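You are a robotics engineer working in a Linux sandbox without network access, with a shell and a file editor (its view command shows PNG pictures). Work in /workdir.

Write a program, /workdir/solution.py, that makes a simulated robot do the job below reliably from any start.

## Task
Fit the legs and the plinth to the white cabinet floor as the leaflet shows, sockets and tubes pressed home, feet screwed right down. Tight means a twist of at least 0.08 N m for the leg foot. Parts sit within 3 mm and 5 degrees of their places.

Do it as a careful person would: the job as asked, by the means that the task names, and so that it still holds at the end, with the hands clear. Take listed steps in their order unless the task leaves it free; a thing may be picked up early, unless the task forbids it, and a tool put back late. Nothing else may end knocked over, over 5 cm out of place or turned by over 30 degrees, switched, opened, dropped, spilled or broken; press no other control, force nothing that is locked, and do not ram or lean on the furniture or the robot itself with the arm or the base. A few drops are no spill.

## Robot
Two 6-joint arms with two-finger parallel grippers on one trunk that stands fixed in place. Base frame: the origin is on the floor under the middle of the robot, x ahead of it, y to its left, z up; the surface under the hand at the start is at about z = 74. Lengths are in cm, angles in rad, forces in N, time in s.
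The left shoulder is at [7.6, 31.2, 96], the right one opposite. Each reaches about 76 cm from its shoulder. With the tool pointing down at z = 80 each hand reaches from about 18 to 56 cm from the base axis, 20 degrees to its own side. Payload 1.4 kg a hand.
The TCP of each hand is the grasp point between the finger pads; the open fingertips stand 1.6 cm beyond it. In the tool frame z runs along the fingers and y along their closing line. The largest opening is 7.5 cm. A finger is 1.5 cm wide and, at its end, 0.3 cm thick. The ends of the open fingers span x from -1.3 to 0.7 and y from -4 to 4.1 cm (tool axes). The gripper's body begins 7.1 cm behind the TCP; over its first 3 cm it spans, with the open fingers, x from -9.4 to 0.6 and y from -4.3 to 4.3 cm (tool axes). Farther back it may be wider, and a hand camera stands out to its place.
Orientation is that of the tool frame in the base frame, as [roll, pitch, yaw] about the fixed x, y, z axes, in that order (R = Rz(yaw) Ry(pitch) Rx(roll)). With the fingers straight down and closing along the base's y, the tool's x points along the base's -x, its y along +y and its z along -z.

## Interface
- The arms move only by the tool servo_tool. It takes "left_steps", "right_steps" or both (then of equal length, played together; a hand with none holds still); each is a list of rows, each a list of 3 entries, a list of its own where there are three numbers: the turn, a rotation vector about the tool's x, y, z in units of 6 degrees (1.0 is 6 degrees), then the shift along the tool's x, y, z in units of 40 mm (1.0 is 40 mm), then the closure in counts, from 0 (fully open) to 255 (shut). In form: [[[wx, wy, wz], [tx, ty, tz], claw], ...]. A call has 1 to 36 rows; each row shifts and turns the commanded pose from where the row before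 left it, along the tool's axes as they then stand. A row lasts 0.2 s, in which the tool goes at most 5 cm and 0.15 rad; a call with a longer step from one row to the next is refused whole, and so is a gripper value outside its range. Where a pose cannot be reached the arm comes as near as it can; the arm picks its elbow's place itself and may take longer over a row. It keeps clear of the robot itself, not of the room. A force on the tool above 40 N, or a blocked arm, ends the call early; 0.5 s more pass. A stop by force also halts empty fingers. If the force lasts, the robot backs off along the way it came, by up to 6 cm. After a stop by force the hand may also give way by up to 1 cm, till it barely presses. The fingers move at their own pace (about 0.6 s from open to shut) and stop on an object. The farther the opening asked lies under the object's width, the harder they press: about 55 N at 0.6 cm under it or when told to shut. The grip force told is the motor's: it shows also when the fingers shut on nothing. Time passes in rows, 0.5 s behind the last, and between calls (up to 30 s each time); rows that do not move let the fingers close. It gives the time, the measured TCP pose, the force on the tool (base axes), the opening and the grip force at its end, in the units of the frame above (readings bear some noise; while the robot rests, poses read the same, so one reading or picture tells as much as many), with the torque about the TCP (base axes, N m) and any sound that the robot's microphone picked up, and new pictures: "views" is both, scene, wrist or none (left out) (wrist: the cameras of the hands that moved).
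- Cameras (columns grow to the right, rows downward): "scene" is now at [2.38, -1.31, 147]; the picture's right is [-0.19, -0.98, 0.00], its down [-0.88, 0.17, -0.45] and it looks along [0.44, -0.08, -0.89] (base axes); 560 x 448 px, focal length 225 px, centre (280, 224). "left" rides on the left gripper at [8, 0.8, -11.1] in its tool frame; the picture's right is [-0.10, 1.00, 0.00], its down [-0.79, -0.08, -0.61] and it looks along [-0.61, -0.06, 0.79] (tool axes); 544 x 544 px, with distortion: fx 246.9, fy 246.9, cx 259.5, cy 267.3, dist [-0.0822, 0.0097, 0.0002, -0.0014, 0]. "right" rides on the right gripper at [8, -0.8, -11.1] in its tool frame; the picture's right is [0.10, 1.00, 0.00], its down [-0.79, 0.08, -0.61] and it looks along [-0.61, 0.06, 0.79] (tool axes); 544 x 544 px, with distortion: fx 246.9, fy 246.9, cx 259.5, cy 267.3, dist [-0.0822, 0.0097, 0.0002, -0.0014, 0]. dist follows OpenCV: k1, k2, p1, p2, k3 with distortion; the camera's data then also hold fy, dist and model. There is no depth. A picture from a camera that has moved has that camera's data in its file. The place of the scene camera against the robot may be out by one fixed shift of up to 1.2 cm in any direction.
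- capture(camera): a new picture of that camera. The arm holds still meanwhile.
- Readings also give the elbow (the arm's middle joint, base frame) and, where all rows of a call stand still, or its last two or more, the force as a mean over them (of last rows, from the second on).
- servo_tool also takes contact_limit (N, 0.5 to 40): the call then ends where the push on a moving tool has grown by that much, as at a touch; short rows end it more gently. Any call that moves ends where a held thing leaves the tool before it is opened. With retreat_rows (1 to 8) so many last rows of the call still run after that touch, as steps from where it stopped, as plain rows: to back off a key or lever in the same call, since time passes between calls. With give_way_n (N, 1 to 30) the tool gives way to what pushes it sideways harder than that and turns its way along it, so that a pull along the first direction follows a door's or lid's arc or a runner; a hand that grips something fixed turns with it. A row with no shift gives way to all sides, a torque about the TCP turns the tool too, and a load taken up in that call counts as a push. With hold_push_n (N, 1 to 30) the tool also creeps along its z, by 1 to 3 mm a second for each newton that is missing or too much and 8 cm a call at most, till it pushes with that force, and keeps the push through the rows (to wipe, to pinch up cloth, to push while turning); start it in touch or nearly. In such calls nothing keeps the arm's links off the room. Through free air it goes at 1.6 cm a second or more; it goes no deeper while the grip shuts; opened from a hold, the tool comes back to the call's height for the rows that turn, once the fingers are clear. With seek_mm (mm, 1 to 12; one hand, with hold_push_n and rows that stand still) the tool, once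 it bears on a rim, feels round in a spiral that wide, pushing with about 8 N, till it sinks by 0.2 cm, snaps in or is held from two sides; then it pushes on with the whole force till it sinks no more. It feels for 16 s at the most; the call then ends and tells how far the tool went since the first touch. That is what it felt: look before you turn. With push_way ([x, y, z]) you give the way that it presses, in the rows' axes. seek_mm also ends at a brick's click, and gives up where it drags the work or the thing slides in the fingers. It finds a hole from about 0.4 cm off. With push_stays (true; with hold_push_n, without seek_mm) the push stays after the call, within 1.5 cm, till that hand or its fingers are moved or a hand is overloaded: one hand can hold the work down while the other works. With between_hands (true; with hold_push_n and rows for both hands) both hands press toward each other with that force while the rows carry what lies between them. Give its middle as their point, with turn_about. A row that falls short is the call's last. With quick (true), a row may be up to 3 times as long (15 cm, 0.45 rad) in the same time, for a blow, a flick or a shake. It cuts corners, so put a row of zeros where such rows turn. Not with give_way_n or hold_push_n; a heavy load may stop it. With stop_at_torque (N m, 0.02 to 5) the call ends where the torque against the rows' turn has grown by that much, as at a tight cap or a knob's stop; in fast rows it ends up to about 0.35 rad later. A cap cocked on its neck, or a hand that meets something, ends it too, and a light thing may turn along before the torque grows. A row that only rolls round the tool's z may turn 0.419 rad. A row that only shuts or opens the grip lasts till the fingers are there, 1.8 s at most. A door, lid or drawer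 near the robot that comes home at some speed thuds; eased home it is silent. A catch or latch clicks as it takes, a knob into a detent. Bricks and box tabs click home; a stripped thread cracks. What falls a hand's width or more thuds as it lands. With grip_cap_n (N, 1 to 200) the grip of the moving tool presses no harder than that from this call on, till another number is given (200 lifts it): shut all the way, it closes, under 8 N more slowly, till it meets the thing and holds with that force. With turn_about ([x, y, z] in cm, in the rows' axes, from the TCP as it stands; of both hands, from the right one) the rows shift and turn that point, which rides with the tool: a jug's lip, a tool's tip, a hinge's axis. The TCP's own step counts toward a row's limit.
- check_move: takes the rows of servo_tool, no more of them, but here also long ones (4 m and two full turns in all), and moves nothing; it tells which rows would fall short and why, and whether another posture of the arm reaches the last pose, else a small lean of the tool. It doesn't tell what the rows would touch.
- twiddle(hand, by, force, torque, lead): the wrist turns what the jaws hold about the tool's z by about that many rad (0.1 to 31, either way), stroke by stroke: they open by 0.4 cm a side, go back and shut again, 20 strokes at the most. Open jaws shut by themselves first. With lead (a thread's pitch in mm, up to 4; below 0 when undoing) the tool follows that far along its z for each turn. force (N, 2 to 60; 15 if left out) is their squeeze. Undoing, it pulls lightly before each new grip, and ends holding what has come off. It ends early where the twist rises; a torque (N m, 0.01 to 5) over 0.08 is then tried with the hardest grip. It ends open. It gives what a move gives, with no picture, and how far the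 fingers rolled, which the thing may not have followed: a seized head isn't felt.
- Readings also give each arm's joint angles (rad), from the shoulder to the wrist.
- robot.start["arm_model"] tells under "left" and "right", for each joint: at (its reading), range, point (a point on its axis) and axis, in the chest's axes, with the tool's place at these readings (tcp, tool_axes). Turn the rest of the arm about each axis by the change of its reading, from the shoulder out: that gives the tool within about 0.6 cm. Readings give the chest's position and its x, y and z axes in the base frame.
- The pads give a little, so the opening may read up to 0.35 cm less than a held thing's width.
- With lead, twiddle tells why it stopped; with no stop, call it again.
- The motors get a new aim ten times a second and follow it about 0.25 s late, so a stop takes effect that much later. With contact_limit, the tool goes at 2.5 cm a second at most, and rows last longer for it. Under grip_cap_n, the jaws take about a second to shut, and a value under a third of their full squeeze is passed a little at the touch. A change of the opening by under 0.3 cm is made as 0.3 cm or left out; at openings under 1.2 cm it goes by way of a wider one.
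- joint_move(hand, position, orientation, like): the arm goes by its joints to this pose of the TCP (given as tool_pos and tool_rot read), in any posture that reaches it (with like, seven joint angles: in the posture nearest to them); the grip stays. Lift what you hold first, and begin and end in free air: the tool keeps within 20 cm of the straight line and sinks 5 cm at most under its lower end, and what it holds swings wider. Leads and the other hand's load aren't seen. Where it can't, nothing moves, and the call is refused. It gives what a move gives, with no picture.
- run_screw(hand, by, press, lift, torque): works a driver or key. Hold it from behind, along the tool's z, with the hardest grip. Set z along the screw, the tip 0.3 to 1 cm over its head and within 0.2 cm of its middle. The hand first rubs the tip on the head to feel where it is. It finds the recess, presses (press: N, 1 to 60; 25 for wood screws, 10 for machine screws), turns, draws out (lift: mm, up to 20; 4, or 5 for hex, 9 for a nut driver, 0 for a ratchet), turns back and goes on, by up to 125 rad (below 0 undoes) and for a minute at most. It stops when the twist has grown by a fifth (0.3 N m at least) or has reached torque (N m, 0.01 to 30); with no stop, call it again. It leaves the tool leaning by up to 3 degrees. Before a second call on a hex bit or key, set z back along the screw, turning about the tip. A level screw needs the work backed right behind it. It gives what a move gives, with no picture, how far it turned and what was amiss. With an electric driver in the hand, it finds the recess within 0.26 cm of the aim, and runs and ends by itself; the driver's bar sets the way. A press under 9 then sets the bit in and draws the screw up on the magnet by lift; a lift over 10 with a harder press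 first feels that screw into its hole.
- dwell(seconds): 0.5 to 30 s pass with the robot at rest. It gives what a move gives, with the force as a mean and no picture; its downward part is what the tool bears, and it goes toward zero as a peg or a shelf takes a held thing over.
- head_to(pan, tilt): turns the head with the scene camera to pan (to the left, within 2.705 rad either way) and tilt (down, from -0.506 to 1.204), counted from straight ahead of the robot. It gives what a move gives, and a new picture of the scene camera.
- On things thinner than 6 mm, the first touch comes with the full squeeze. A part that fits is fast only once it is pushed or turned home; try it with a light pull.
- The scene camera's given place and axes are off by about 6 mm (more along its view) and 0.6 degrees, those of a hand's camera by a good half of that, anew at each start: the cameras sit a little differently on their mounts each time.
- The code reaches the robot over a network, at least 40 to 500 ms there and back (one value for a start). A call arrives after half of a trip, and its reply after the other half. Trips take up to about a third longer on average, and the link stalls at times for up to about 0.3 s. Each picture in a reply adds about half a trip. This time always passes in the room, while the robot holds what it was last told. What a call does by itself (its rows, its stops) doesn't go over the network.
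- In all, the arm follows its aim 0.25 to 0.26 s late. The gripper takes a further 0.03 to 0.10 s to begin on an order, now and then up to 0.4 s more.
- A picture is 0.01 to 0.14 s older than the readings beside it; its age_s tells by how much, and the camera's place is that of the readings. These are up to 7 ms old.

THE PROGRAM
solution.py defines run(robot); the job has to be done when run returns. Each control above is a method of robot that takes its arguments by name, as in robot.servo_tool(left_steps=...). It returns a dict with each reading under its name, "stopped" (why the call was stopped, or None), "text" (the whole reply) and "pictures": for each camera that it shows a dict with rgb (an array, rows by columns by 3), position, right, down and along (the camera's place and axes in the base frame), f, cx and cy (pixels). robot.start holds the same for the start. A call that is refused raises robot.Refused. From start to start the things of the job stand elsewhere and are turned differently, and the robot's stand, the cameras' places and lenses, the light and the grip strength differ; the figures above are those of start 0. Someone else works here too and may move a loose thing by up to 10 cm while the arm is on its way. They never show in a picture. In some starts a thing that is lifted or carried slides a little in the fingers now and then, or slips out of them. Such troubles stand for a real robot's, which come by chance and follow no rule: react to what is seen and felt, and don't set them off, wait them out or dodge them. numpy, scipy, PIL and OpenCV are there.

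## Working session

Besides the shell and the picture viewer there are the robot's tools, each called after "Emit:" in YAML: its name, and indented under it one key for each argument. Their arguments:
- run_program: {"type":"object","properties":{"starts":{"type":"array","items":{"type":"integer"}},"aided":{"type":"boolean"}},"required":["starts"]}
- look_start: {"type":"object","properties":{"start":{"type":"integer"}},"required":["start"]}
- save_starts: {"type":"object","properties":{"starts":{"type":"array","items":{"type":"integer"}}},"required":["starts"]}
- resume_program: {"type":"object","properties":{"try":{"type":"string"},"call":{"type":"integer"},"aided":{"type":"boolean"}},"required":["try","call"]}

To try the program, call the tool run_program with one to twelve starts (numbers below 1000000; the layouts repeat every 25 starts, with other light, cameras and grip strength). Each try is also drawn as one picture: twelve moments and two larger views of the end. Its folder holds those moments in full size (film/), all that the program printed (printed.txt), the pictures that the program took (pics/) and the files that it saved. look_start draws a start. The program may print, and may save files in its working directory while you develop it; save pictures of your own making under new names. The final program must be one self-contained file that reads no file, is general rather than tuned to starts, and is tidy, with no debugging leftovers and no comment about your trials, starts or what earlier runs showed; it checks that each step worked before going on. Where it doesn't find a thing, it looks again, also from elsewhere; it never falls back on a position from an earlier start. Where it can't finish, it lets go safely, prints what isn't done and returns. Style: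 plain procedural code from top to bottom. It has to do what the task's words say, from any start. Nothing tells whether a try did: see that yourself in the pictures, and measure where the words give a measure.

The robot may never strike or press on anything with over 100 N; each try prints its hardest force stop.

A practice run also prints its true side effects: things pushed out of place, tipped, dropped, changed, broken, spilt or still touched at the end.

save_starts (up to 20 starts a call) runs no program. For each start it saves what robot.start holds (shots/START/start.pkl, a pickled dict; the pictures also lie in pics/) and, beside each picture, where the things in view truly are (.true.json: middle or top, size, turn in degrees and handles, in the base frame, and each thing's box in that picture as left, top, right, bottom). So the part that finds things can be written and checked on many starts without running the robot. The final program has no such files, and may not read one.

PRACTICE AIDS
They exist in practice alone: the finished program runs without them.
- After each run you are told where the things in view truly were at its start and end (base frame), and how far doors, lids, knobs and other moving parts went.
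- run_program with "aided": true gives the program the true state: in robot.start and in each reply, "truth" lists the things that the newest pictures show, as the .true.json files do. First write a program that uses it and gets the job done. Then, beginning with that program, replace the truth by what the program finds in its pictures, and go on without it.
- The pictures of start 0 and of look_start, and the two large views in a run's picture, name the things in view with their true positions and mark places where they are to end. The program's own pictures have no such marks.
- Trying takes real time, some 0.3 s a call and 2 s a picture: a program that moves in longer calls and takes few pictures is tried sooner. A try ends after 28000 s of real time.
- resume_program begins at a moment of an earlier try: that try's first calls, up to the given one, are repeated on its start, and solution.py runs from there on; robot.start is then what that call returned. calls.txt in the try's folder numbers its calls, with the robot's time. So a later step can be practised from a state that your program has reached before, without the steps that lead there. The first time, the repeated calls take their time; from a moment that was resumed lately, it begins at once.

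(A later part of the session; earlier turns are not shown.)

```bash
cd /workdir && cat src/d_parts.py src/j_hand.py src/k_job.py src/z_run.py
```

```text
# ---------------------------------------------------------------- shapes
# A shape is a table of upright prisms: middle (3), half sizes (3), corner radius, bore radius.

def rod(radius, bottom, top, bore=0.0, x=0.0, y=0.0):
    return [x, y, (bottom + top) / 2, radius, radius, (top - bottom) / 2, radius, bore]


def box(xs, ys, zs, corner=0.0):
    spans = np.array([xs, ys, zs], float)
    return [*spans.mean(1), *abs(spans[:, 1] - spans[:, 0]) / 2, corner, 0.0]


def distance(shape, points):
    """Signed distance of points from a shape."""
    x, y, z = (abs(points[..., k, None] - shape[:, k]) for k in range(3))
    u, v = x - shape[:, 3] + shape[:, 6], y - shape[:, 4] + shape[:, 6]
    side = np.where((u > 0) & (v > 0), np.sqrt(u * u + v * v), np.maximum(u, v)) - shape[:, 6]
    if shape[:, 7].any():
        side = np.where(shape[:, 7] > 0, np.maximum(side, shape[:, 7] - np.sqrt(x * x + y * y)), side)
    up = z - shape[:, 5]
    return np.where((side > 0) & (up > 0), np.sqrt(side * side + up * up), np.maximum(side, up)).min(-1)


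def blocked(shape, points, eye):
    """Which of the lines from points to the eye pass through the shape."""
    start = points[:, None] - shape[:, :3]
    way = unit(eye - points)[:, None] + 1e-9
    walls = (np.array([-1, 1])[:, None, None, None] * (shape[:, 3:6] - 0.02) - start) / way
    enter = np.maximum(walls.min(0).max(-1), 0)
    leave = np.minimum(walls.max(0).min(-1), norm(eye - points, axis=1)[:, None])
    flat = np.sum(way[..., :2] ** 2, -1)
    nearest = -np.sum(start[..., :2] * way[..., :2], -1) / flat
    beside = np.sum(start[..., :2] ** 2, -1) - nearest ** 2 * flat

    def length_within(radius):
        half = np.sqrt(np.maximum(radius ** 2 - beside, 0) / flat)
        return np.maximum(np.minimum(leave, nearest + half) - np.maximum(enter, nearest - half), 0)

    outer = norm(shape[:, 3:5] - shape[:, 6:7], axis=1) + shape[:, 6] - 0.02
    rounded = (shape[:, 6] > 0) & (shape[:, 6] < shape[:, 3])
    return (length_within(outer - 0.15 * rounded) - length_within(shape[:, 7] + 0.02) > 0.03).any(1)


def ticks(low, high, gap):
    count = max(int(round(abs(high - low) / gap)), 1)
    return low + (np.arange(count) + 0.5) * (high - low) / count


def sharp_edges(shape, gap):
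    """Points and directions (6) along the outer edges of a shape."""
    edges = []
    for index, (x, y, z, a, b, h, corner, bore) in enumerate(shape):
        rim, own = [], []
        for sign in (-1, 1):
            if corner < a:
                rim += [[t, sign * b, 1, 0] for t in ticks(corner - a, a - corner, gap)]
                rim += [[sign * a, t, 0, 1] for t in ticks(corner - b, b - corner, gap)]
            if corner == 0:
                own += [[x + sign * a, y + s * b, t, 0, 0, 1] for s in (-1, 1) for t in ticks(z - h, z + h, gap)]
        for radius, u, v in ((corner, a - corner, b - corner), (bore, 0, 0)):
            for angle in ticks(0, 2 * np.pi, gap / radius) if radius else ():
                c, s = np.cos(angle), np.sin(angle)
                rim.append([np.sign(c) * u + radius * c, np.sign(s) * v + radius * s, -s, c])
        own = np.array(own + [[x + u, y + v, level, c, s, 0] for u, v, c, s in rim for level in (z - h, z + h)])
        others = np.delete(shape, index, 0)
        edges.append(own[distance(others, own[:, :3]) > 0.01] if len(others) else own)
    return np.vstack(edges)


def outline(kind, eye):
    """The edges and contours of a part that an eye sees, in the part's own frame."""
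    edges = [kind.edges]
    for x, y, z, a, _, h, corner, _ in kind.shape:
        away = np.hypot(eye[0] - x, eye[1] - y)
        if corner == a < away:
            levels = ticks(z - h, z + h, kind.gap)
            for angle in np.arctan2(eye[1] - y, eye[0] - x) + np.array([-1, 1]) * np.arccos(a / away):
                edges.append([x + a * np.cos(angle), y + a * np.sin(angle), 0, 0, 0, 1]
                             + np.outer(levels, [0, 0, 1, 0, 0, 0]))
    edges = np.vstack(edges)
    return edges[~blocked(kind.shape, edges[:, :3], eye)]


def rims(prism, bore=False):
    """Points round the lower and the upper rim of a prism, or of its bore."""
    angles = ticks(0, 2 * np.pi, np.pi / 8)
    ways = np.c_[np.cos(angles), np.sin(angles), 0 * angles]
    rim = prism[7] * ways if bore else np.sign(ways) * (prism[3:6] - prism[6]) + prism[6] * ways
    return prism[:3] + np.array([rim - prism[5] * Z, rim + prism[5] * Z])


def make_kind(name, pieces, gap=0.25, **facts):
    shape = np.array(pieces, float)
    low, high = (shape[:, :3] - shape[:, 3:6]).min(0), (shape[:, :3] + shape[:, 3:6]).max(0)
    return Record(name=name, shape=shape, gap=gap, edges=sharp_edges(shape, gap),
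                           low=low, high=high, middle=(low + high) / 2, size=norm(high - low) / 2, height=high[2], **facts)


# ---------------------------------------------------------------- the parts and the bench

TABLE_HEIGHT = 74.0
FLOOR_TOP = 1.8
FLOOR_HALF = np.array([13.0, 15.0])
LEGS = np.array([[5.2, -10.5, 0], [5.2, 10.5, 0], [-8.5, -10.5, 0], [-8.5, 10.5, 0]])
PEGS = [(x, y) for x in (-2.1, 2.1) for y in (-2.1, 2.1)]
HOLES = np.array([leg + [x, y, FLOOR_TOP] for leg in LEGS for x, y in PEGS])
HOLE_RADIUS = 0.4


def pinches(heights, depth):
    """Tool poses that pinch a round part across its axis, from all sides and at all slants."""
    height, around, slant = (a.ravel() for a in np.meshgrid(heights, np.arange(24) * 15, np.arange(36) * 10))
    return (shift(np.outer(height, Z)) @ turn(Z, around * DEG) @ turn(Y, slant * DEG)
            @ shift([0.1 + 0.4 * depth, 0, depth - 0.85]))


def edge_grips():
    """Tool poses that take the plinth by its upper edge."""
    along, slant, height = (a.ravel() for a in np.meshgrid(np.arange(-6, 7), np.arange(-50, 51, 5), [7.5, 8.5]))
    poses = shift(np.outer(along, Y) + np.outer(height, Z) + 0.8 * X) @ turn(X, slant * DEG)
    return np.concatenate([poses @ turn(Z, side * 90 * DEG) @ DOWN for side in (-1, 1)])


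# home: height of a part's underside once it is fitted; entry: how far above that it first
# meets its seat; lies: lean and roll of the ways it can lie; rests: how many of these are
# safe to put it down in; symmetry: like turns about its axis.
SOCKET = make_kind(
    "leg socket", [rod(2.0, 1.3, 3.1, 1.7), box((-2.9, 2.9), (-2.9, 2.9), (0.85, 1.3), 0.6)]
    + [rod(0.35, 0, 0.85, x=x, y=y) for x, y in PEGS],
    count=4, weight=0.3, width=4.0, grasps=pinches([2.45], 0), home=0.97, entry=0.83, symmetry=4,
    lies=[(0, 0), (62, 0), (117, 0), (180, 0)], rests=1)
TUBE = make_kind(
    "leg tube", [rod(1.6, 5.4, 8.4, 1.22), rod(1.6, 0.25, 5.4), rod(1.38, 0, 0.25)],
    count=4, weight=0.4, width=3.2, grasps=pinches([1.6, 4.2, 5.6, 7.0], 0.25), home=2.3, entry=1.75, symmetry=24,
    lies=[(0, 0), (90, 0), (180, 0)], rests=2)
CLIP = make_kind(
    "plinth clip", [rod(2.05, 0, 1.6, 1.65), box((1.9, 3.05), (-0.9, 0.9), (0, 0.4)),
                    box((3.05, 3.35), (-1.3, 1.3), (0, 3.4))],
    count=2, weight=0.1, width=4.1, grasps=pinches([1.25], 0), home=4.05, entry=6.65, symmetry=1,
    lies=[(0, 0), (90, 0), (90, 76), (90, -76), (161, 0)], rests=1)
FOOT = make_kind(
    "leg foot", [rod(0.97, 0, 2.2), rod(2.33, 2.2, 3.4)],
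    count=4, weight=0.3, width=4.7, grasps=pinches([2.8], 0.6), home=8.5, entry=2.2, symmetry=24,
    lies=[(58, 0), (0, 0), (180, 0)], rests=2)
PLINTH = make_kind(
    "plinth board", [box((0, 1.6), (-15, 15), (0, 9.8))]
    + [box((-0.7, 0), (y - 2.05, y + 2.05), (3.0, 5.2)) for y in (-10.5, 10.5)], gap=0.4,
    count=1, weight=3.0, width=1.6, grasps=edge_grips(), home=1.8, entry=2.65, symmetry=1, lies=[(0, 0)], rests=0)
SMALL_PARTS = [SOCKET, TUBE, CLIP, FOOT]
END_FOR_END = shift(TUBE.height * Z) @ DOWN

FLOOR = make_kind("cabinet floor", [box((-13, 13), (-15, 15), (0, FLOOR_TOP))], gap=2)
STOPS = make_kind("floor's stops", [box((9 * x, 15 * x), (11 * y, 17 * y), (0, 1.2))
                                    for x in (-1, 1) for y in (-1, 1)], gap=2)
BLOCK = make_kind("block", [[x, y, 1.5, 3, 3, 1.5, 0, 1.2] for x in (-4, 4) for y in (-4, 4)]
                  + [box((-7, 7), (-1, 1), (0, 3)), box((-1, 1), (-7, 7), (0, 3))], gap=0.5, symmetry=4)
RACK = make_kind("rack", [box((x - 0.75, x + 0.75), (y - 0.75, y + 0.75), (0, 2.5))
                          for x in (-1.15, 2.75) for y in (-6, 6)])
LEAFLET = make_kind("leaflet", [box((0.68 * z, 19), (-21.5, 21.5), (max(z - 1.5, 0), z + 1.5))
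                                for z in range(0, 28, 3)], gap=4, symmetry=1)
TRUNK = make_kind("robot's trunk", [box((-20, 17), (-43, 43), (86, 90.5))], gap=4)


def make_thing(kind, pose):
    """seat: the leg it is fitted to; mouth: how sure it is which end of a tube is open."""
    return Record(kind=kind, pose=pose, seat=None, mouth=0.0)


def resting(kind, lie=(0, 0), step=15):
    """The poses of a part that lies this way on a top, with its middle over the origin."""
    T = turn(Y, lie[0] * DEG) @ turn(Z, lie[1] * DEG) @ shift(-kind.middle)
    yaws = np.arange(0, 360 if lie[0] % 180 else 360 / kind.symmetry, step)
    return turn(Z, yaws * DEG) @ shift(-Z * apply(T, kind.edges[:, :3])[:, 2].min()) @ T


def middle(thing):
    return spot(thing.pose, thing.kind.middle)


# ---------------------------------------------------------------- handling parts

def load_pose(arm):
    return tool_pose(arm) @ arm.grip


def holds(arm):
    return abs(arm.opening + 0.1 - arm.load.kind.width) < 0.4


def take(thing, plan):
    """Pick a part up as planned; False if a close look calls for a new plan."""
    arm, before = plan.arm, thing.pose
    print(f'take {thing.kind.name} {middle(thing).round()} {arm.name} slant {lean(plan.pick @ DOWN) / DEG:.0f} moves {plan.moves} cost {plan.cost:.0f}')  #D
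    arm.claw = closure(plan.opening)
    travel(arm, shift(HOVER * Z) @ plan.pick, picture=True)
    if not close_look(arm, thing):
        return False
    change = step_to(before, thing.pose)[3:]
    if thing.kind.symmetry > 4:
        change -= before[:3, 2] * (before[:3, 2] @ change)
    pick = shift(middle(thing)) @ turn(change) @ shift(-spot(before, thing.kind.middle)) @ plan.pick
    glide(arm, pick)
    set_fingers(arm, 0, 4)
    print(f'  shut {arm.opening}', mmdeg(step_to(pick, tool_pose(arm))))  #D
    job.things.remove(thing)
    arm.load, arm.grip = thing, shift(spot(inv(tool_pose(arm)) @ pick) * [1, 0, 1]) @ plan.grip
    if not holds(arm):
        let_go(arm, plan.opening)
        raise Setback(f"the fingers missed the {thing.kind.name}")
    glide(arm, shift(HOVER * Z) @ pick, rest=0)
    return True


def let_go(arm, opening=None, rise=HOVER):
    """Open the fingers and draw the hand up, ready for a picture."""
    thing = arm.load
    thing.pose, arm.load = load_pose(arm), None
    job.things.append(thing)
    set_fingers(arm, opening or thing.kind.width + 1.5, 3)
    follow(arm, upward_path(arm, rise), picture=True)


def bring(kind, goals):
    """Bring one of the loose parts of a kind over one of the goals; gives the arm and that goal."""
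    candidates = loose(kind)
    for _ in range(8):
        plans = [(plan_carry(thing, goals), thing) for thing in candidates]
        plans = [(plan, thing) for plan, thing in plans if plan]
        if not plans:
            raise Setback(f"there is no {kind.name} that can be taken")
        plan, thing = min(plans, key=lambda entry: entry[0].cost)
        arm, candidates = plan.arm, [thing]
        if not take(thing, plan):
            continue
        last = plan.moves == 1
        rise = kind.entry + 2 if last else HOVER
        costs = strain(arm, plan.places @ inv(plan.grip), rise) + plan.to_go
        place = plan.places[np.where((plan.to_go == 0) == last, costs, np.inf).argmin()]
        travel(arm, shift(rise * Z) @ place @ inv(arm.grip), picture=True)
        if not holds(arm):
            raise Setback(f"the {kind.name} slipped from the fingers")
        look_in_hand(arm)
        if last:
            print(f'  hover slant {lean(tool_pose(arm) @ DOWN) / DEG:.0f} v{DEV.n - 1} q', arm.motor)  #D
            return arm, place
        glide(arm, shift(-0.15 * Z) @ place @ inv(arm.grip), 3)
        let_go(arm)
        thing.pose = place
    raise Setback(f"the {kind.name} can't be brought to its place")


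def push(arm, forces, point, pose=None, picture=False):
    """Press down at a point of the tool with one force a row, holding a pose softly."""
    q = arm.q if pose is None else posture(arm, pose, 0)
    q = np.where(np.isnan(q), arm.q, q)
    commands = []
    for force in forces:
        arm.effort = effort_for(arm, q, np.r_[-force * Z, 0, 0, 0], point)
        commands.append(motor_command(arm, q, np.zeros(6), arm.effort))
    job.heard = ""
    send(arm, commands, picture)


def land(arm, pose, slack):
    """Set the load down in a pose; hop and land again, with a better aim, till it is within slack."""
    for _ in range(4):
        goal = nudged(shift(-0.15 * Z) @ pose, arm.aim) @ inv(arm.grip)
        hop = max(pose[2, 3] + 1.2 - load_pose(arm)[2, 3], 0)
        top = shift(hop * Z) @ tool_pose(arm)
        follow(arm, np.vstack([straight_path(arm, top, 4)] * int(hop > 0) + [straight_path(arm, goal, 2.5, top)]),
               learn=False)
        miss = step_to(load_pose(arm), pose) * [1, 1, 0, 1, 1, 1]
        print('    land', mmdeg(step_to(pose, load_pose(arm))))  #D
        if load_pose(arm)[2, 3] > pose[2, 3] + 0.8:
            raise Setback(f"the {arm.load.kind.name} does not come down")
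        arm.aim += 0.7 * miss
        if norm(miss * [1, 1, 0, 1, 1, 2 * (arm.load.kind.symmetry <= 4)]) < slack:
            return


def pecks(gap):
    """Shifts in widening rings, to feel for a hole."""
    rings = [(0, 0)] + [(1, angle) for angle in (0, 180, 60, 240, 120, 300)] + [(1.8, angle) for angle in range(30, 360, 60)]
    return [shift(spot(turn(Z, angle * DEG), size * gap * X)) for size, angle in rings]


# ---------------------------------------------------------------- the steps of the job

def above_home(arm, goal):
    return load_pose(arm)[2, 3] - goal[2, 3]


def press_home(arm, goal, forces):
    """Press the load down, harder and harder, till it snaps in."""
    snapped, force = False, 5
    for harder in forces:
        upright = shift(step_to(goal, load_pose(arm))[:3]) @ goal @ inv(arm.grip)
        push(arm, [(force + harder) / 2, harder, harder], spot(arm.grip), upright)
        print(f'    {harder}N', mmdeg(step_to(goal, load_pose(arm))), job.heard, arm.reply[arm.name + '_force'])  #D
        force, snapped = harder, "snap" in job.heard and above_home(arm, goal) < 0.4
        if snapped or above_home(arm, goal) < -0.6:
            break
    push(arm, [force / 2, 1, 0], spot(arm.grip))
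    return snapped


def fit_socket(arm, goal):
    rim = shift(SOCKET.entry * Z) @ goal
    land(arm, rim, 0.08)
    for index, peck in enumerate(pecks(0.13)):
        if index % 3 == 0:
            push(arm, [2, 4], spot(arm.grip), picture=True)
            view = hand_view(arm)
            pose = view.tool @ arm.grip
            pose, share, _ = fit(view, SOCKET, shift((rim - pose)[2, 3] * Z) @ pose, spread([0.1, 0.1, 0.03], [0, 0, 2]))
            print(f'    seen v{DEV.n - 1} holes {view.holes} {share:.2f}', mmdeg(step_to(rim, pose)), 'felt', mmdeg(step_to(rim, load_pose(arm))), versus(SOCKET, pose))  #D
            if share > 0.4:
                arm.grip = inv(tool_pose(arm)) @ pose
        if index or norm(step_to(rim, load_pose(arm)) * [1, 1, 0, 1, 1, 2]) > 0.08:
            land(arm, peck @ rim, 0.07)
        if press_home(arm, goal, [15, 23, 31] if index == 0 else [15, 28]):
            return let_go(arm)
    raise Setback("the socket's pegs don't go into their holes")


def feel_in(arm, goal, gap, depth):
    """Land the load on its seat till it sinks in by this depth under a light push."""
    kind = arm.load.kind
    for peck in pecks(gap):
        land(arm, shift(kind.entry * Z) @ peck @ goal, 0.55 * gap)
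        sunk = shift((kind.entry - depth - 0.3) * Z) @ peck @ goal
        glide(arm, nudged(sunk, arm.aim) @ inv(arm.grip), 2.5, learn=False)
        print('    down', mmdeg(step_to(goal, load_pose(arm))), versus(kind, load_pose(arm)))  #D
        push(arm, [3, 5], spot(arm.grip), sunk @ inv(arm.grip))
        print('    5N', mmdeg(step_to(goal, load_pose(arm))))  #D
        if above_home(arm, goal) < kind.entry - depth:
            return
    raise Setback(f"the {kind.name} does not go onto its seat")


def fingertip_press(arm, place, forces):
    """Press down at a place with the shut fingertips, till something snaps in."""
    slants, rolls = (a.ravel() for a in np.meshgrid(np.arange(15, 50, 5), [0, -40, 40]))
    poses = aimed(arm, place, slants, 0, rolls) @ shift(-FINGERTIP)
    costs = strain(arm, poses, 3)
    if np.isinf(costs.min()):
        raise Setback("the fingertips don't reach")
    arm.claw = closure(0)
    travel(arm, shift(3 * Z) @ poses[costs.argmin()])
    glide(arm, poses[costs.argmin()], 3, learn=False)
    for force in forces:
        push(arm, [force - 8, force - 4, force, force], FINGERTIP, poses[costs.argmin()])
        print(f'    tips {force}N', mmdeg(step_to(poses[costs.argmin()], tool_pose(arm))), job.heard)  #D
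        snapped = "snap" in job.heard
        if snapped:
            break
    push(arm, [force / 2, 1, 0], FINGERTIP)
    follow(arm, upward_path(arm, HOVER + 1))
    set_fingers(arm, 7.5, 3, picture=True)
    return snapped


def fit_tube(arm, goal):
    tube = arm.load
    feel_in(arm, goal, 0.3, 0.5)
    snapped = press_home(arm, goal, [13, 17, 21])
    let_go(arm)
    tube.pose = shift(0.8 * Z) @ goal
    if not snapped and not fingertip_press(arm, spot(tube.pose, (TUBE.height - 1.0) * Z), [16, 24, 32]):
        raise Setback("the tube does not snap into its socket")


def fit_clip(arm, goal):
    feel_in(arm, goal, 0.15, 0.6)
    glide(arm, nudged(shift(-0.2 * Z) @ goal, arm.aim) @ inv(arm.grip), 3, learn=False)
    print('    slid', mmdeg(step_to(goal, load_pose(arm))))  #D
    push(arm, [3, 6, 6], spot(arm.grip), goal @ inv(arm.grip))
    print('    6N', mmdeg(step_to(goal, load_pose(arm))), job.heard)  #D
    push(arm, [2, 0], spot(arm.grip), goal @ inv(arm.grip))
    let_go(arm, rise=8)


def seats(kind, leg):
    return shift(LEGS[leg] + kind.home * Z) @ turn(Z, np.arange(kind.symmetry) * 2 * np.pi / kind.symmetry)


def fit_part(kind, leg, skill):
    arm, goal = bring(kind, seats(kind, leg))
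    thing, arm.aim = arm.load, np.zeros(6)
    skill(arm, goal)
    thing.pose = goal
    view = hand_view(arm)
    pose, share, length = fit(view, kind, goal, spread([0.03, 0.03, 0.4], [0, 0, 3]), [thing])
    print(f'  FITTED {kind.name} {leg} v{DEV.n - 1} {share:.2f} {length:.0f}', mmdeg(step_to(goal, pose)), versus(kind, goal))  #D
    thing.seat = leg


def recover():
    """After a setback: free the hands and find all loose parts anew."""
    for arm in job.arms:
        if arm.load and arm.opening < 0.25:
            arm.load = None
        if arm.load:
            follow(arm, upward_path(arm, arm.load.kind.entry + 2))
            places = way_stations(arm.load)
            place = places[strain(arm, places @ inv(arm.grip), HOVER).argmin()]
            travel(arm, shift(HOVER * Z) @ place @ inv(arm.grip))
            glide(arm, shift(-0.15 * Z) @ place @ inv(arm.grip), 3)
            let_go(arm)
    survey([scene_view()])


def run(robot):
    robot = Spy(robot)  #D
    vars(job).update(robot=robot, things=[], bench=[], whites={}, heard="")
    job.arms = [make_arm("left", 1), make_arm("right", -1)]
    first_look()
    work()


def work():
    for kind, skill in [(SOCKET, fit_socket), (TUBE, fit_tube), (CLIP, fit_clip)]:
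        for leg in range(kind.count):
            for attempt in range(2):
                try:
                    if attempt:
                        recover()
                    fit_part(kind, leg, skill)
                    break
                except Setback as why:
                    print("SETBACK", why)
            else:
                return
```

```bash
cd /workdir && cat src/h_plan.py src/i_look.py
```

```text
# ---------------------------------------------------------------- keeping clear

FINGER_BALLS = np.array([[x, r, z, r] for z, r, back, count in [
    (1.45, 0.15, -0.7, 3), (0.7, 0.22, -1.35, 3), (-0.2, 0.3, -2.1, 4), (-1.3, 0.45, -2.9, 4),
    (-2.6, 0.7, -3.8, 4), (-4.2, 1.0, -5.4, 4), (-5.8, 1.3, -8.2, 5)] for x in np.linspace(back, 0.6 - r, count)])
BODY_BALLS = np.array([[x, y, -7.6, 2.0] for x in np.linspace(-8, -0.8, 4) for y in np.linspace(-3.3, 3.3, 4)]
                      + [[-4.4, 0, z, 3.7] for z in (-11, -14, -17)]
                      + [[8.5, 0.8, -11.8, 2.6], [8.5, -0.8, -11.8, 2.6], [5, 0, -13, 2], [2, 0, -13, 2]])
FINGERTIP = np.array([-0.1, 0, 1.6])
ARM_BALLS = [(3, [7.4, 0, 4]), (3, [7.4, 0, 7]), (3, [0, 0, 0]), (3, [2, 0, 5]), (2, [17, 0, 6]), (2, [9, 0, 6])]


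def gaps_to(things, points, radii):
    """The least distance of each set of balls from each thing, counted up to 4 cm."""
    gaps = np.full((len(things),) + points.shape[:-1], 4.0)
    for gap, thing in zip(gaps, things):
        near = norm(points - middle(thing), axis=-1) - radii < thing.kind.size + 4
        local = apply(inv(thing.pose), points[near])
        gap[near] = distance(thing.kind.shape, local) - np.broadcast_to(radii, near.shape)[near]
    return np.minimum(gaps.min(-1), 4.0)


def arm_balls(arm, q, opening, loaded):
    """Middles and radii of balls that stand for the arm in each of these postures."""
    frames = shoulder_pose(arm) @ joint_frames(q)
    finger = FINGER_BALLS + [0, opening / 2, 0, 0]
    balls = np.vstack([finger, finger * [1, -1, 1, 1], BODY_BALLS])
    if loaded:
        points = arm.load.kind.edges[::5, :3]
        balls = np.vstack([balls, np.c_[apply(arm.grip, points), np.full(len(points), 0.1)]])
    links = [spot(frames[:, joint], point)[:, None] for joint, point in ARM_BALLS]
    points = np.concatenate([apply(frames[:, 6], balls[:, :3])] + links, 1)
    return points, np.r_[balls[:, 3], np.full(len(links), 3.7)]


def arm_gaps(arm, q, opening, things, loaded=False):
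    return gaps_to(things, *arm_balls(arm, q, opening, loaded))


def raised(arm, q, height, back):
    """The posture with the tool lifted to a height and drawn back toward the shoulder."""
    T = tool_pose(arm, q)
    inward = unit((spot(arm.shoulder) - spot(T)) * [1, 1, 0])
    steps = [np.r_[inward * more + Z * max(height - T[2, 3], 0), np.cross(Z, inward) * slant * DEG]
             for slant in (0, 15, 30) for more in back + np.arange(0, 12, 2)]
    postures = np.vstack([posture(arm, nudged(T, np.array(steps))), q])
    return postures[~np.isnan(postures[:, 0])][0]


def route(arm, goal):
    """Postures, row by row, that take the arm and its load to the goal clear of everything."""
    best = (-0.5, None)
    opening = max(arm.opening, 7.5 * (1 - arm.claw / 255))
    for height, back in [(0, 0), (10, 0), (14, 0), (18, 0), (22, 0), (14, 6), (22, 8), (28, 4), (28, 14)]:
        stops = [arm.q, raised(arm, arm.q, height, back), raised(arm, goal, height, back), goal]
        path = np.vstack([swing_path(a, b) for a, b in zip(stops, stops[1:]) if abs(a - b).max() > 1e-3] + [goal])
        gaps = arm_gaps(arm, path, opening, job.things + job.bench, bool(arm.load))
        places = spot(tool_pose(arm, path))
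        wanted = np.minimum(*(gaps[:, [end]] + 0.2 * norm(places - places[end], axis=1) for end in (0, -1)))
        spare = np.min(gaps - np.minimum(wanted - 0.2, 2.0))
        if spare >= 0:
            return path
        best = max(best, (spare, path), key=lambda entry: entry[0])
    if best[1] is None:
        raise Setback("there is no clear way for the arm")
    return best[1]


def rest_posture(arm):
    return np.array([1.15 * arm.side, 0.2, -0.2, 1.3, 0, 0])


def park(arm):
    if abs(arm.q - rest_posture(arm)).max() > 0.15:
        follow(arm, route(arm, rest_posture(arm)), rest=0)


def travel(arm, goal, **options):
    """Take the tool to a pose, with the other arm out of the way."""
    q = posture(arm, goal, 0.01)
    if np.isnan(q).any():
        raise Setback("a pose is out of reach")
    for other in job.arms:
        if other is not arm:
            park(other)
    follow(arm, route(arm, q), **options)


# ---------------------------------------------------------------- choosing grasps

HOVER = 4.0
MOVE_COST = 4.0


def strain(arm, T, rise):
    """How awkward tool poses are that are come to from above; infinite where out of reach."""
    cost = (lean(T @ DOWN) / (45 * DEG)) ** 2 + (T[..., 2, 1] / 0.2) ** 2
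    for lift in (0, rise):
        q = posture(arm, shift(np.multiply.outer(lift, Z)) @ T) - arm.errors[:6]
        spare = np.minimum(q - LOWEST, HIGHEST - q)
        cost = cost + 0.7 * np.sum(np.maximum(1 - spare / [0.3, 0.3, 0.5, 0.2, 0.3, 0.3], 0) ** 2, -1)
    return np.nan_to_num(cost, nan=np.inf)


def crowding(arm, T, opening, things):
    """How near the open hand comes to things at these poses; infinite where it touches."""
    gaps = arm_gaps(arm, posture(arm, T, 0), opening, things)
    return np.where(gaps.min(0) > 0.08, 3 * np.sum(np.maximum(1 - gaps, 0) ** 2, 0), np.inf)


def reach_costs(kind, places, rise):
    """The strain of every grasp at every place, by place, arm and grasp."""
    costs = np.full((len(places), 2, len(kind.grasps)), np.inf)
    upward = np.einsum("pa,gab->pgb", places[:, 2, :3], kind.grasps[:, :3, :3])
    p, g = np.nonzero((upward[..., 2] < -0.45) & (abs(upward[..., 1]) < 0.3))
    for a, arm in enumerate(job.arms):
        costs[p, a, g] = strain(arm, places[p] @ kind.grasps[g], rise)
    return costs


def way_stations(thing):
    """Poses in which a part may be put down on the way, to be taken anew."""
    others = [other for other in job.things if other is not thing]
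    spots = np.array([[x, 0, FLOOR_TOP] for x in (-8, -1.5, 5)])
    spots = list(spots[gaps_to(others, spots[:, None] + Z, 4.0).min(0, initial=4) > 1.5])
    grid = plane_grid(np.arange(-14, 20, 2), np.arange(-56, 57, 2), 0).reshape(-1, 3)
    room = gaps_to(others + job.bench[1:], grid[:, None] + Z, 4.5).min(0)
    for arm in job.arms:
        merit = np.where(room > 0.5, room - 0.2 * norm(grid - spot(arm.shoulder, [38, 0, -22]), axis=1), -np.inf)
        for _ in range(2):
            if merit.max() > -np.inf:
                spots.append(grid[merit.argmax()])
                merit[norm(grid - spots[-1], axis=1) < 8] = -np.inf
    rests = [pose for lie in thing.kind.lies[:thing.kind.rests] for pose in resting(thing.kind, lie, 30)]
    return np.array([shift(place) @ rest for place in spots for rest in rests]).reshape(-1, 4, 4)


def plan_carry(thing, goals):
    """The first move of the easiest way to bring a part to one of its goals, or None.

    A part that lies on its side may be taken askew: the closing fingers swing it round.
    """
    kind = thing.kind
    twists = np.array([0, -20, 20, -40, 40] if abs(thing.pose[2, 2]) < 0.7 else [0]) * DEG
    starts = shift(middle(thing)) @ turn(Z, twists) @ shift(-middle(thing)) @ thing.pose
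    stations = way_stations(thing)
    places = np.concatenate([starts, goals, stations])
    role = np.repeat(["start", "goal", "station"], [len(starts), len(goals), len(stations)])
    costs = np.concatenate([reach_costs(kind, starts, HOVER), 2 * reach_costs(kind, goals, kind.entry + 2),
                            reach_costs(kind, stations, HOVER)])
    costs[:len(starts)] += (abs(twists) / (12 * DEG))[:, None, None]
    sunk = spot(kind.grasps, [0, 0, 0.85])[:, 2] < min(kind.middle[2], 1.0) + (kind is TUBE) * 3
    costs[np.ix_(role == "goal", [0, 1], sunk)] = np.inf
    openings = np.full(len(places), kind.width + 2.0)
    openings[1:len(starts)] = 7.5
    others = [other for other in job.things if other is not thing] + job.bench
    checked = np.zeros(len(places), bool)
    while True:
        to_go = np.where(role == "goal", 0, np.inf)
        for _ in range(4):
            onward = costs + np.where(role == "start", np.inf, to_go)[:, None, None]
            total = costs + onward.min(0) + MOVE_COST
            to_go = np.where(role == "goal", 0, total.min((1, 2)))
        way, grasps = [to_go[:len(starts)].argmin()], []
        if np.isinf(to_go[way[0]]):
            return None
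        while role[way[-1]] != "goal":
            grasps.append(np.unravel_index(total[way[-1]].argmin(), total.shape[1:]))
            way.append(onward[(slice(None),) + grasps[-1]].argmin())
        if checked[way].all():
            a, g = grasps[0]
            usable = (role == "goal") | checked & (role == "station")
            return Record(arm=job.arms[a], pick=places[way[0]] @ kind.grasps[g], grip=inv(kind.grasps[g]),
                                   opening=openings[way[0]], cost=to_go[way[0]], moves=len(grasps),
                                   places=places[usable], to_go=to_go[usable])
        for p in (p for p in way if not checked[p]):
            checked[p] = True
            itself = make_thing(kind, thing.pose if role[p] == "start" else places[p])
            for arm, row in zip(job.arms, costs[p]):
                open_to = np.isfinite(row)
                if open_to.any():
                    row[open_to] += crowding(arm, places[p] @ kind.grasps[open_to], openings[p], others + [itself])


# ---------------------------------------------------------------- looking round

def aimed(arm, place, slant=0, sideways=0, roll=0):
    """A tool pose at a place; the fingers slant away from the shoulder (degrees)."""
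    out = np.asarray(place) - spot(arm.shoulder)
    return (shift(place) @ turn(Z, np.arctan2(out[..., 1], out[..., 0])) @ turn(Y, -slant * DEG)
            @ turn(X, sideways * DEG) @ turn(Z, roll * DEG) @ DOWN)


def mask_arms(view):
    """Mark the pixels that the arms cover, but for the one that bears the camera."""
    for arm in job.arms:
        if arm is not view.arm:
            points, radii = arm_balls(arm, arm.q[None], arm.opening, bool(arm.load))
            depths = apply(inv(view.pose), points[0])[:, 2]
            for pixel, radius, depth in zip(project(view, points[0]), radii, depths):
                if depth > 5:
                    cv2.circle(view.free, pixel.astype(int).tolist(), int((radius + 2) * view.lens[0, 0] / depth), 0, -1)
    return view


def scene_view():
    for arm in job.arms:
        park(arm)
    picture = job.robot.capture(camera="scene")["pictures"]["scene"]
    return chart(mask_arms(make_view(picture, job.base @ given_camera(picture))))


def find_work_frame():
    for arm in job.arms:
        follow(arm, swing_path(arm.q, rest_posture(arm)), rest=0)
    for pan, tilt in [(-0.1, 1.05), (0.3, 0.9), (-0.5, 0.9), (0, 1.2)]:
        job.robot.head_to(pan=pan, tilt=tilt)
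        job.robot.dwell(seconds=0.5)
        picture = job.robot.capture(camera="scene")["pictures"]["scene"]
        floor = find_floor(make_view(picture, given_camera(picture)))
        if floor is not None:
            job.base = inv(floor)
            for arm in job.arms:
                arm.shoulder = job.base @ arm.root
            return
    raise Setback("the cabinet floor is not in sight")


def calibrate_arm(arm):
    """Look at the floor's holes from several sides, to learn where the hand truly is."""
    side, views = arm.side, []
    for place, slant, sideways, roll in [
            ([-2, 4 * side, 22], 10, 0, 0), ([-4, 0, 16], 20, 15 * side, 60 * side),
            ([-4, 0, 16], 20, -15 * side, -60 * side), ([-4, 6 * side, 14], 40, 0, 0),
            ([0, 0, 26], 5, 0, 0), ([0, -4 * side, 20], 15, 0, 30), ([-2, 0, 18], 15, 0, -30)]:
        postures = posture(arm, aimed(arm, place, slant + np.arange(0, 40, 3), sideways, roll))
        postures = postures[~np.isnan(postures[:, 0])]
        if len(postures) and len(views) < 4:
            follow(arm, swing_path(arm.q, postures[0]), picture=True)
            view = hand_view(arm)
            if view.holes:
                views.append(chart(mask_arms(view)))
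    follow(arm, swing_path(arm.q, raised(arm, arm.q, 22, 4)), rest=0)
    follow(arm, swing_path(arm.q, rest_posture(arm)), rest=0)
    if len(views) < 2:
        raise Setback(f"the {arm.name} hand's camera does not find the floor's holes")
    return views


def outlooks(arm):
    """Postures, clear of all that is known, from which the hand's camera sees the table."""
    bearing, out, height, slant, roll = (a.ravel() for a in np.meshgrid(
        np.arange(-60, 61, 10) * DEG, np.arange(24, 70, 6), [8, 13, 18, 24], [-20, 0, 20, 40], [-70, 0, 70]))
    places = np.c_[spot(arm.shoulder)[:2] + np.c_[np.cos(bearing), np.sin(bearing)] * out[:, None], height]
    postures = posture(arm, aimed(arm, places, slant, 0, roll), 0.2)
    postures = postures[~np.isnan(postures[:, 0])]
    return postures[arm_gaps(arm, postures, 7.5, job.things + job.bench).min(0) > 3]


def sight_worth(view, pose, points, normals, near):
    """How well a camera at a pose sees small faces that should be seen from this near."""
    way = spot(pose) - points
    facing = np.sum(unit(way) * normals, 1)
    worth = np.clip((1.4 * facing - 0.4) * (near / norm(way, axis=1)) ** 2, 0, 0.6)
    return worth * (sample(view.free, project(view, points + 2 * np.array([X, -X, Y, -Y])[:, None], pose)).min(0) > 0.99)


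def look_at(points, normals, near, views, most):
    """Add views from the hands till the points are seen well, each from two sides."""
    def seen(view, pose):
        stand_in = Record(**{**vars(view), "pose": pose})
        return sight_worth(view, pose, points, normals, near) * in_sight(stand_in, points, small)

    small = [thing for thing in job.things if thing.kind is not PLINTH and thing.seat is None]
    need = np.maximum(1 - sum(seen(view, view.pose) for view in views), np.zeros(len(points)))
    options = [Record(arm=arm, q=q, pose=tool_pose(arm, q) @ arm.mount, checked=False)
               for arm in job.arms if not arm.load for q in outlooks(arm)]
    worth = np.array([sight_worth(option.arm.sample_view, option.pose, points, normals, near) for option in options])
    eyes, chosen = np.array([spot(option.pose) for option in options]), []
    while len(chosen) < most:
        gains = np.minimum(worth, need) @ need
        best = options[gains.argmax()]
        if gains.max() < 0.1 + 0.008 * len(points):
            break
        if best.checked:
            chosen.append(best)
            need = np.maximum(need - worth[gains.argmax()], 0)
            worth[norm(eyes - spot(best.pose), axis=1) < 7] = 0
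        else:
            best.checked = True
            worth[gains.argmax()] = seen(best.arm.sample_view, best.pose)
    for option in sorted(chosen, key=lambda option: (option.arm.side, -option.arm.side * option.q[0])):
        option.arm.claw = 0
        travel(option.arm, tool_pose(option.arm, option.q), picture=True)
        views.append(chart(mask_arms(hand_view(option.arm))))


def survey(views):
    """Find all loose parts anew, with a closer look at what is in doubt."""
    grid = MAP[::15, ::15][job.table_top[::15, ::15]] + 0.5 * Z
    in_reach = np.min([norm(grid - spot(arm.shoulder), axis=1) for arm in job.arms], 0) < 80
    grid = grid[in_reach & (grid[:, 0] < 32) & (abs(grid[:, 1]) < 58)]
    look_at(grid, Z, 32, views, 9)
    job.things = [thing for thing in job.things if thing.seat is not None or thing.kind is PLINTH]
    faces = [(place, Z) for place in find_parts(views, job.table_top, strict=True)]
    region = np.any([norm(MAP - place, axis=2) < 5 for place, _ in faces], 0)
    for tube in loose(TUBE):
        judge_mouth(tube, views)
        if tube.mouth < 1:
            ends = [(spot(tube.pose), -tube.pose[:3, 2]), (spot(tube.pose, TUBE.height * Z), tube.pose[:3, 2])]
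            faces.append(max(ends, key=lambda end: end[1] @ (Z - X)))
    if faces:
        print('  closer', np.array(faces)[:, 0].round().astype(int).tolist())  #D
        known, count = loose(TUBE), len(views)
        look_at(*np.swapaxes(faces, 0, 1), 18, views, 7)
        find_parts(views, region)
        for tube in loose(TUBE):
            judge_mouth(tube, views[count:] if tube in known else views)
    survey_note()  #D


def loose(kind):
    return [thing for thing in job.things if thing.kind is kind and thing.seat is None]


def first_look():
    find_work_frame()
    views = [scene_view()]
    dump(views[0])  #D
    for arm in job.arms:
        views += calibrate_arm(arm)
        arm.sample_view = Record(**{key: vars(views[-1])[key] for key in ("free", "lens", "dist")})
    find_bench(views)
    pose = find_plinth(views)
    if pose is not None:
        job.things.append(make_thing(PLINTH, pose))
        job.bench.append(make_thing(RACK, pose))
    survey(views)


def cover(view, thing):
    """How well a thing's silhouette is filled with a part's colours, from -1 to 1."""
    signs = part_signs(view, [thing])[silhouette(view, thing.kind.shape, thing.pose) > 0]
    return signs.sum() / (abs(signs).sum() + 10)


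def close_look(arm, thing):
    """Set a loose part's pose right from above it. Tells whether all is about as it was planned."""
    view = chart(hand_view(arm))
    tilts = 4 * (thing.kind is FOOT)
    pose, share, length = fit(view, thing.kind, thing.pose, spread([0.35, 0.35, 0.01], [tilts, tilts, 6]), [thing])
    change, thing.pose = step_to(thing.pose, pose), pose
    print(f'  close v{DEV.n - 1} {share:.2f} {length:.0f} cover {cover(view, thing):.2f} holes {view.holes}', mmdeg(change), versus(thing.kind, pose))  #D
    if share < 0.35 or (thing.kind is not PLINTH and share + 0.3 * cover(view, thing) < 0.6):
        raise Setback(f"the {thing.kind.name} is not where it was")
    known = len(job.things)
    find_parts([view], norm(MAP - middle(thing), axis=2) < 9, strict=True)
    turned = thing.kind is TUBE and judge_mouth(thing, [view])
    return len(job.things) == known and not turned and norm(change[:3]) < 0.8 and norm(change[3:]) < 7 * DEG


def look_in_hand(arm):
    """See how the load sits in the fingers; it may have slid."""
    view, kind = hand_view(arm), arm.load.kind
    axes = np.kron(np.eye(2), view.tool[:3, :3].T)
    pose = view.tool @ arm.grip
    spin = spread([0, 0, 0], [0, 0, 3]) @ np.kron(np.eye(2), pose[:3, :3].T)
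    still = fit(view, kind, pose, np.r_[spread([0.1, 0.1, 0.05], [0, 0, 0]), spin])
    slid = fit(view, kind, pose, np.r_[spread([0.35, 0.06, 0.35], [1, 6, 0]) @ axes, 2 * spin])
    print(f'  in hand v{DEV.n - 1} holes {view.holes} still {still[1]:.2f} {still[2]:.0f}', mmdeg(step_to(pose, still[0])), versus(kind, still[0]), f'slid {slid[1]:.2f}', mmdeg(step_to(pose, slid[0])), versus(kind, slid[0]))  #D
    pose, share, _ = slid if slid[1] > still[1] + 0.07 else still
    if share > 0.3:
        arm.grip = inv(view.tool) @ pose
    return view
```

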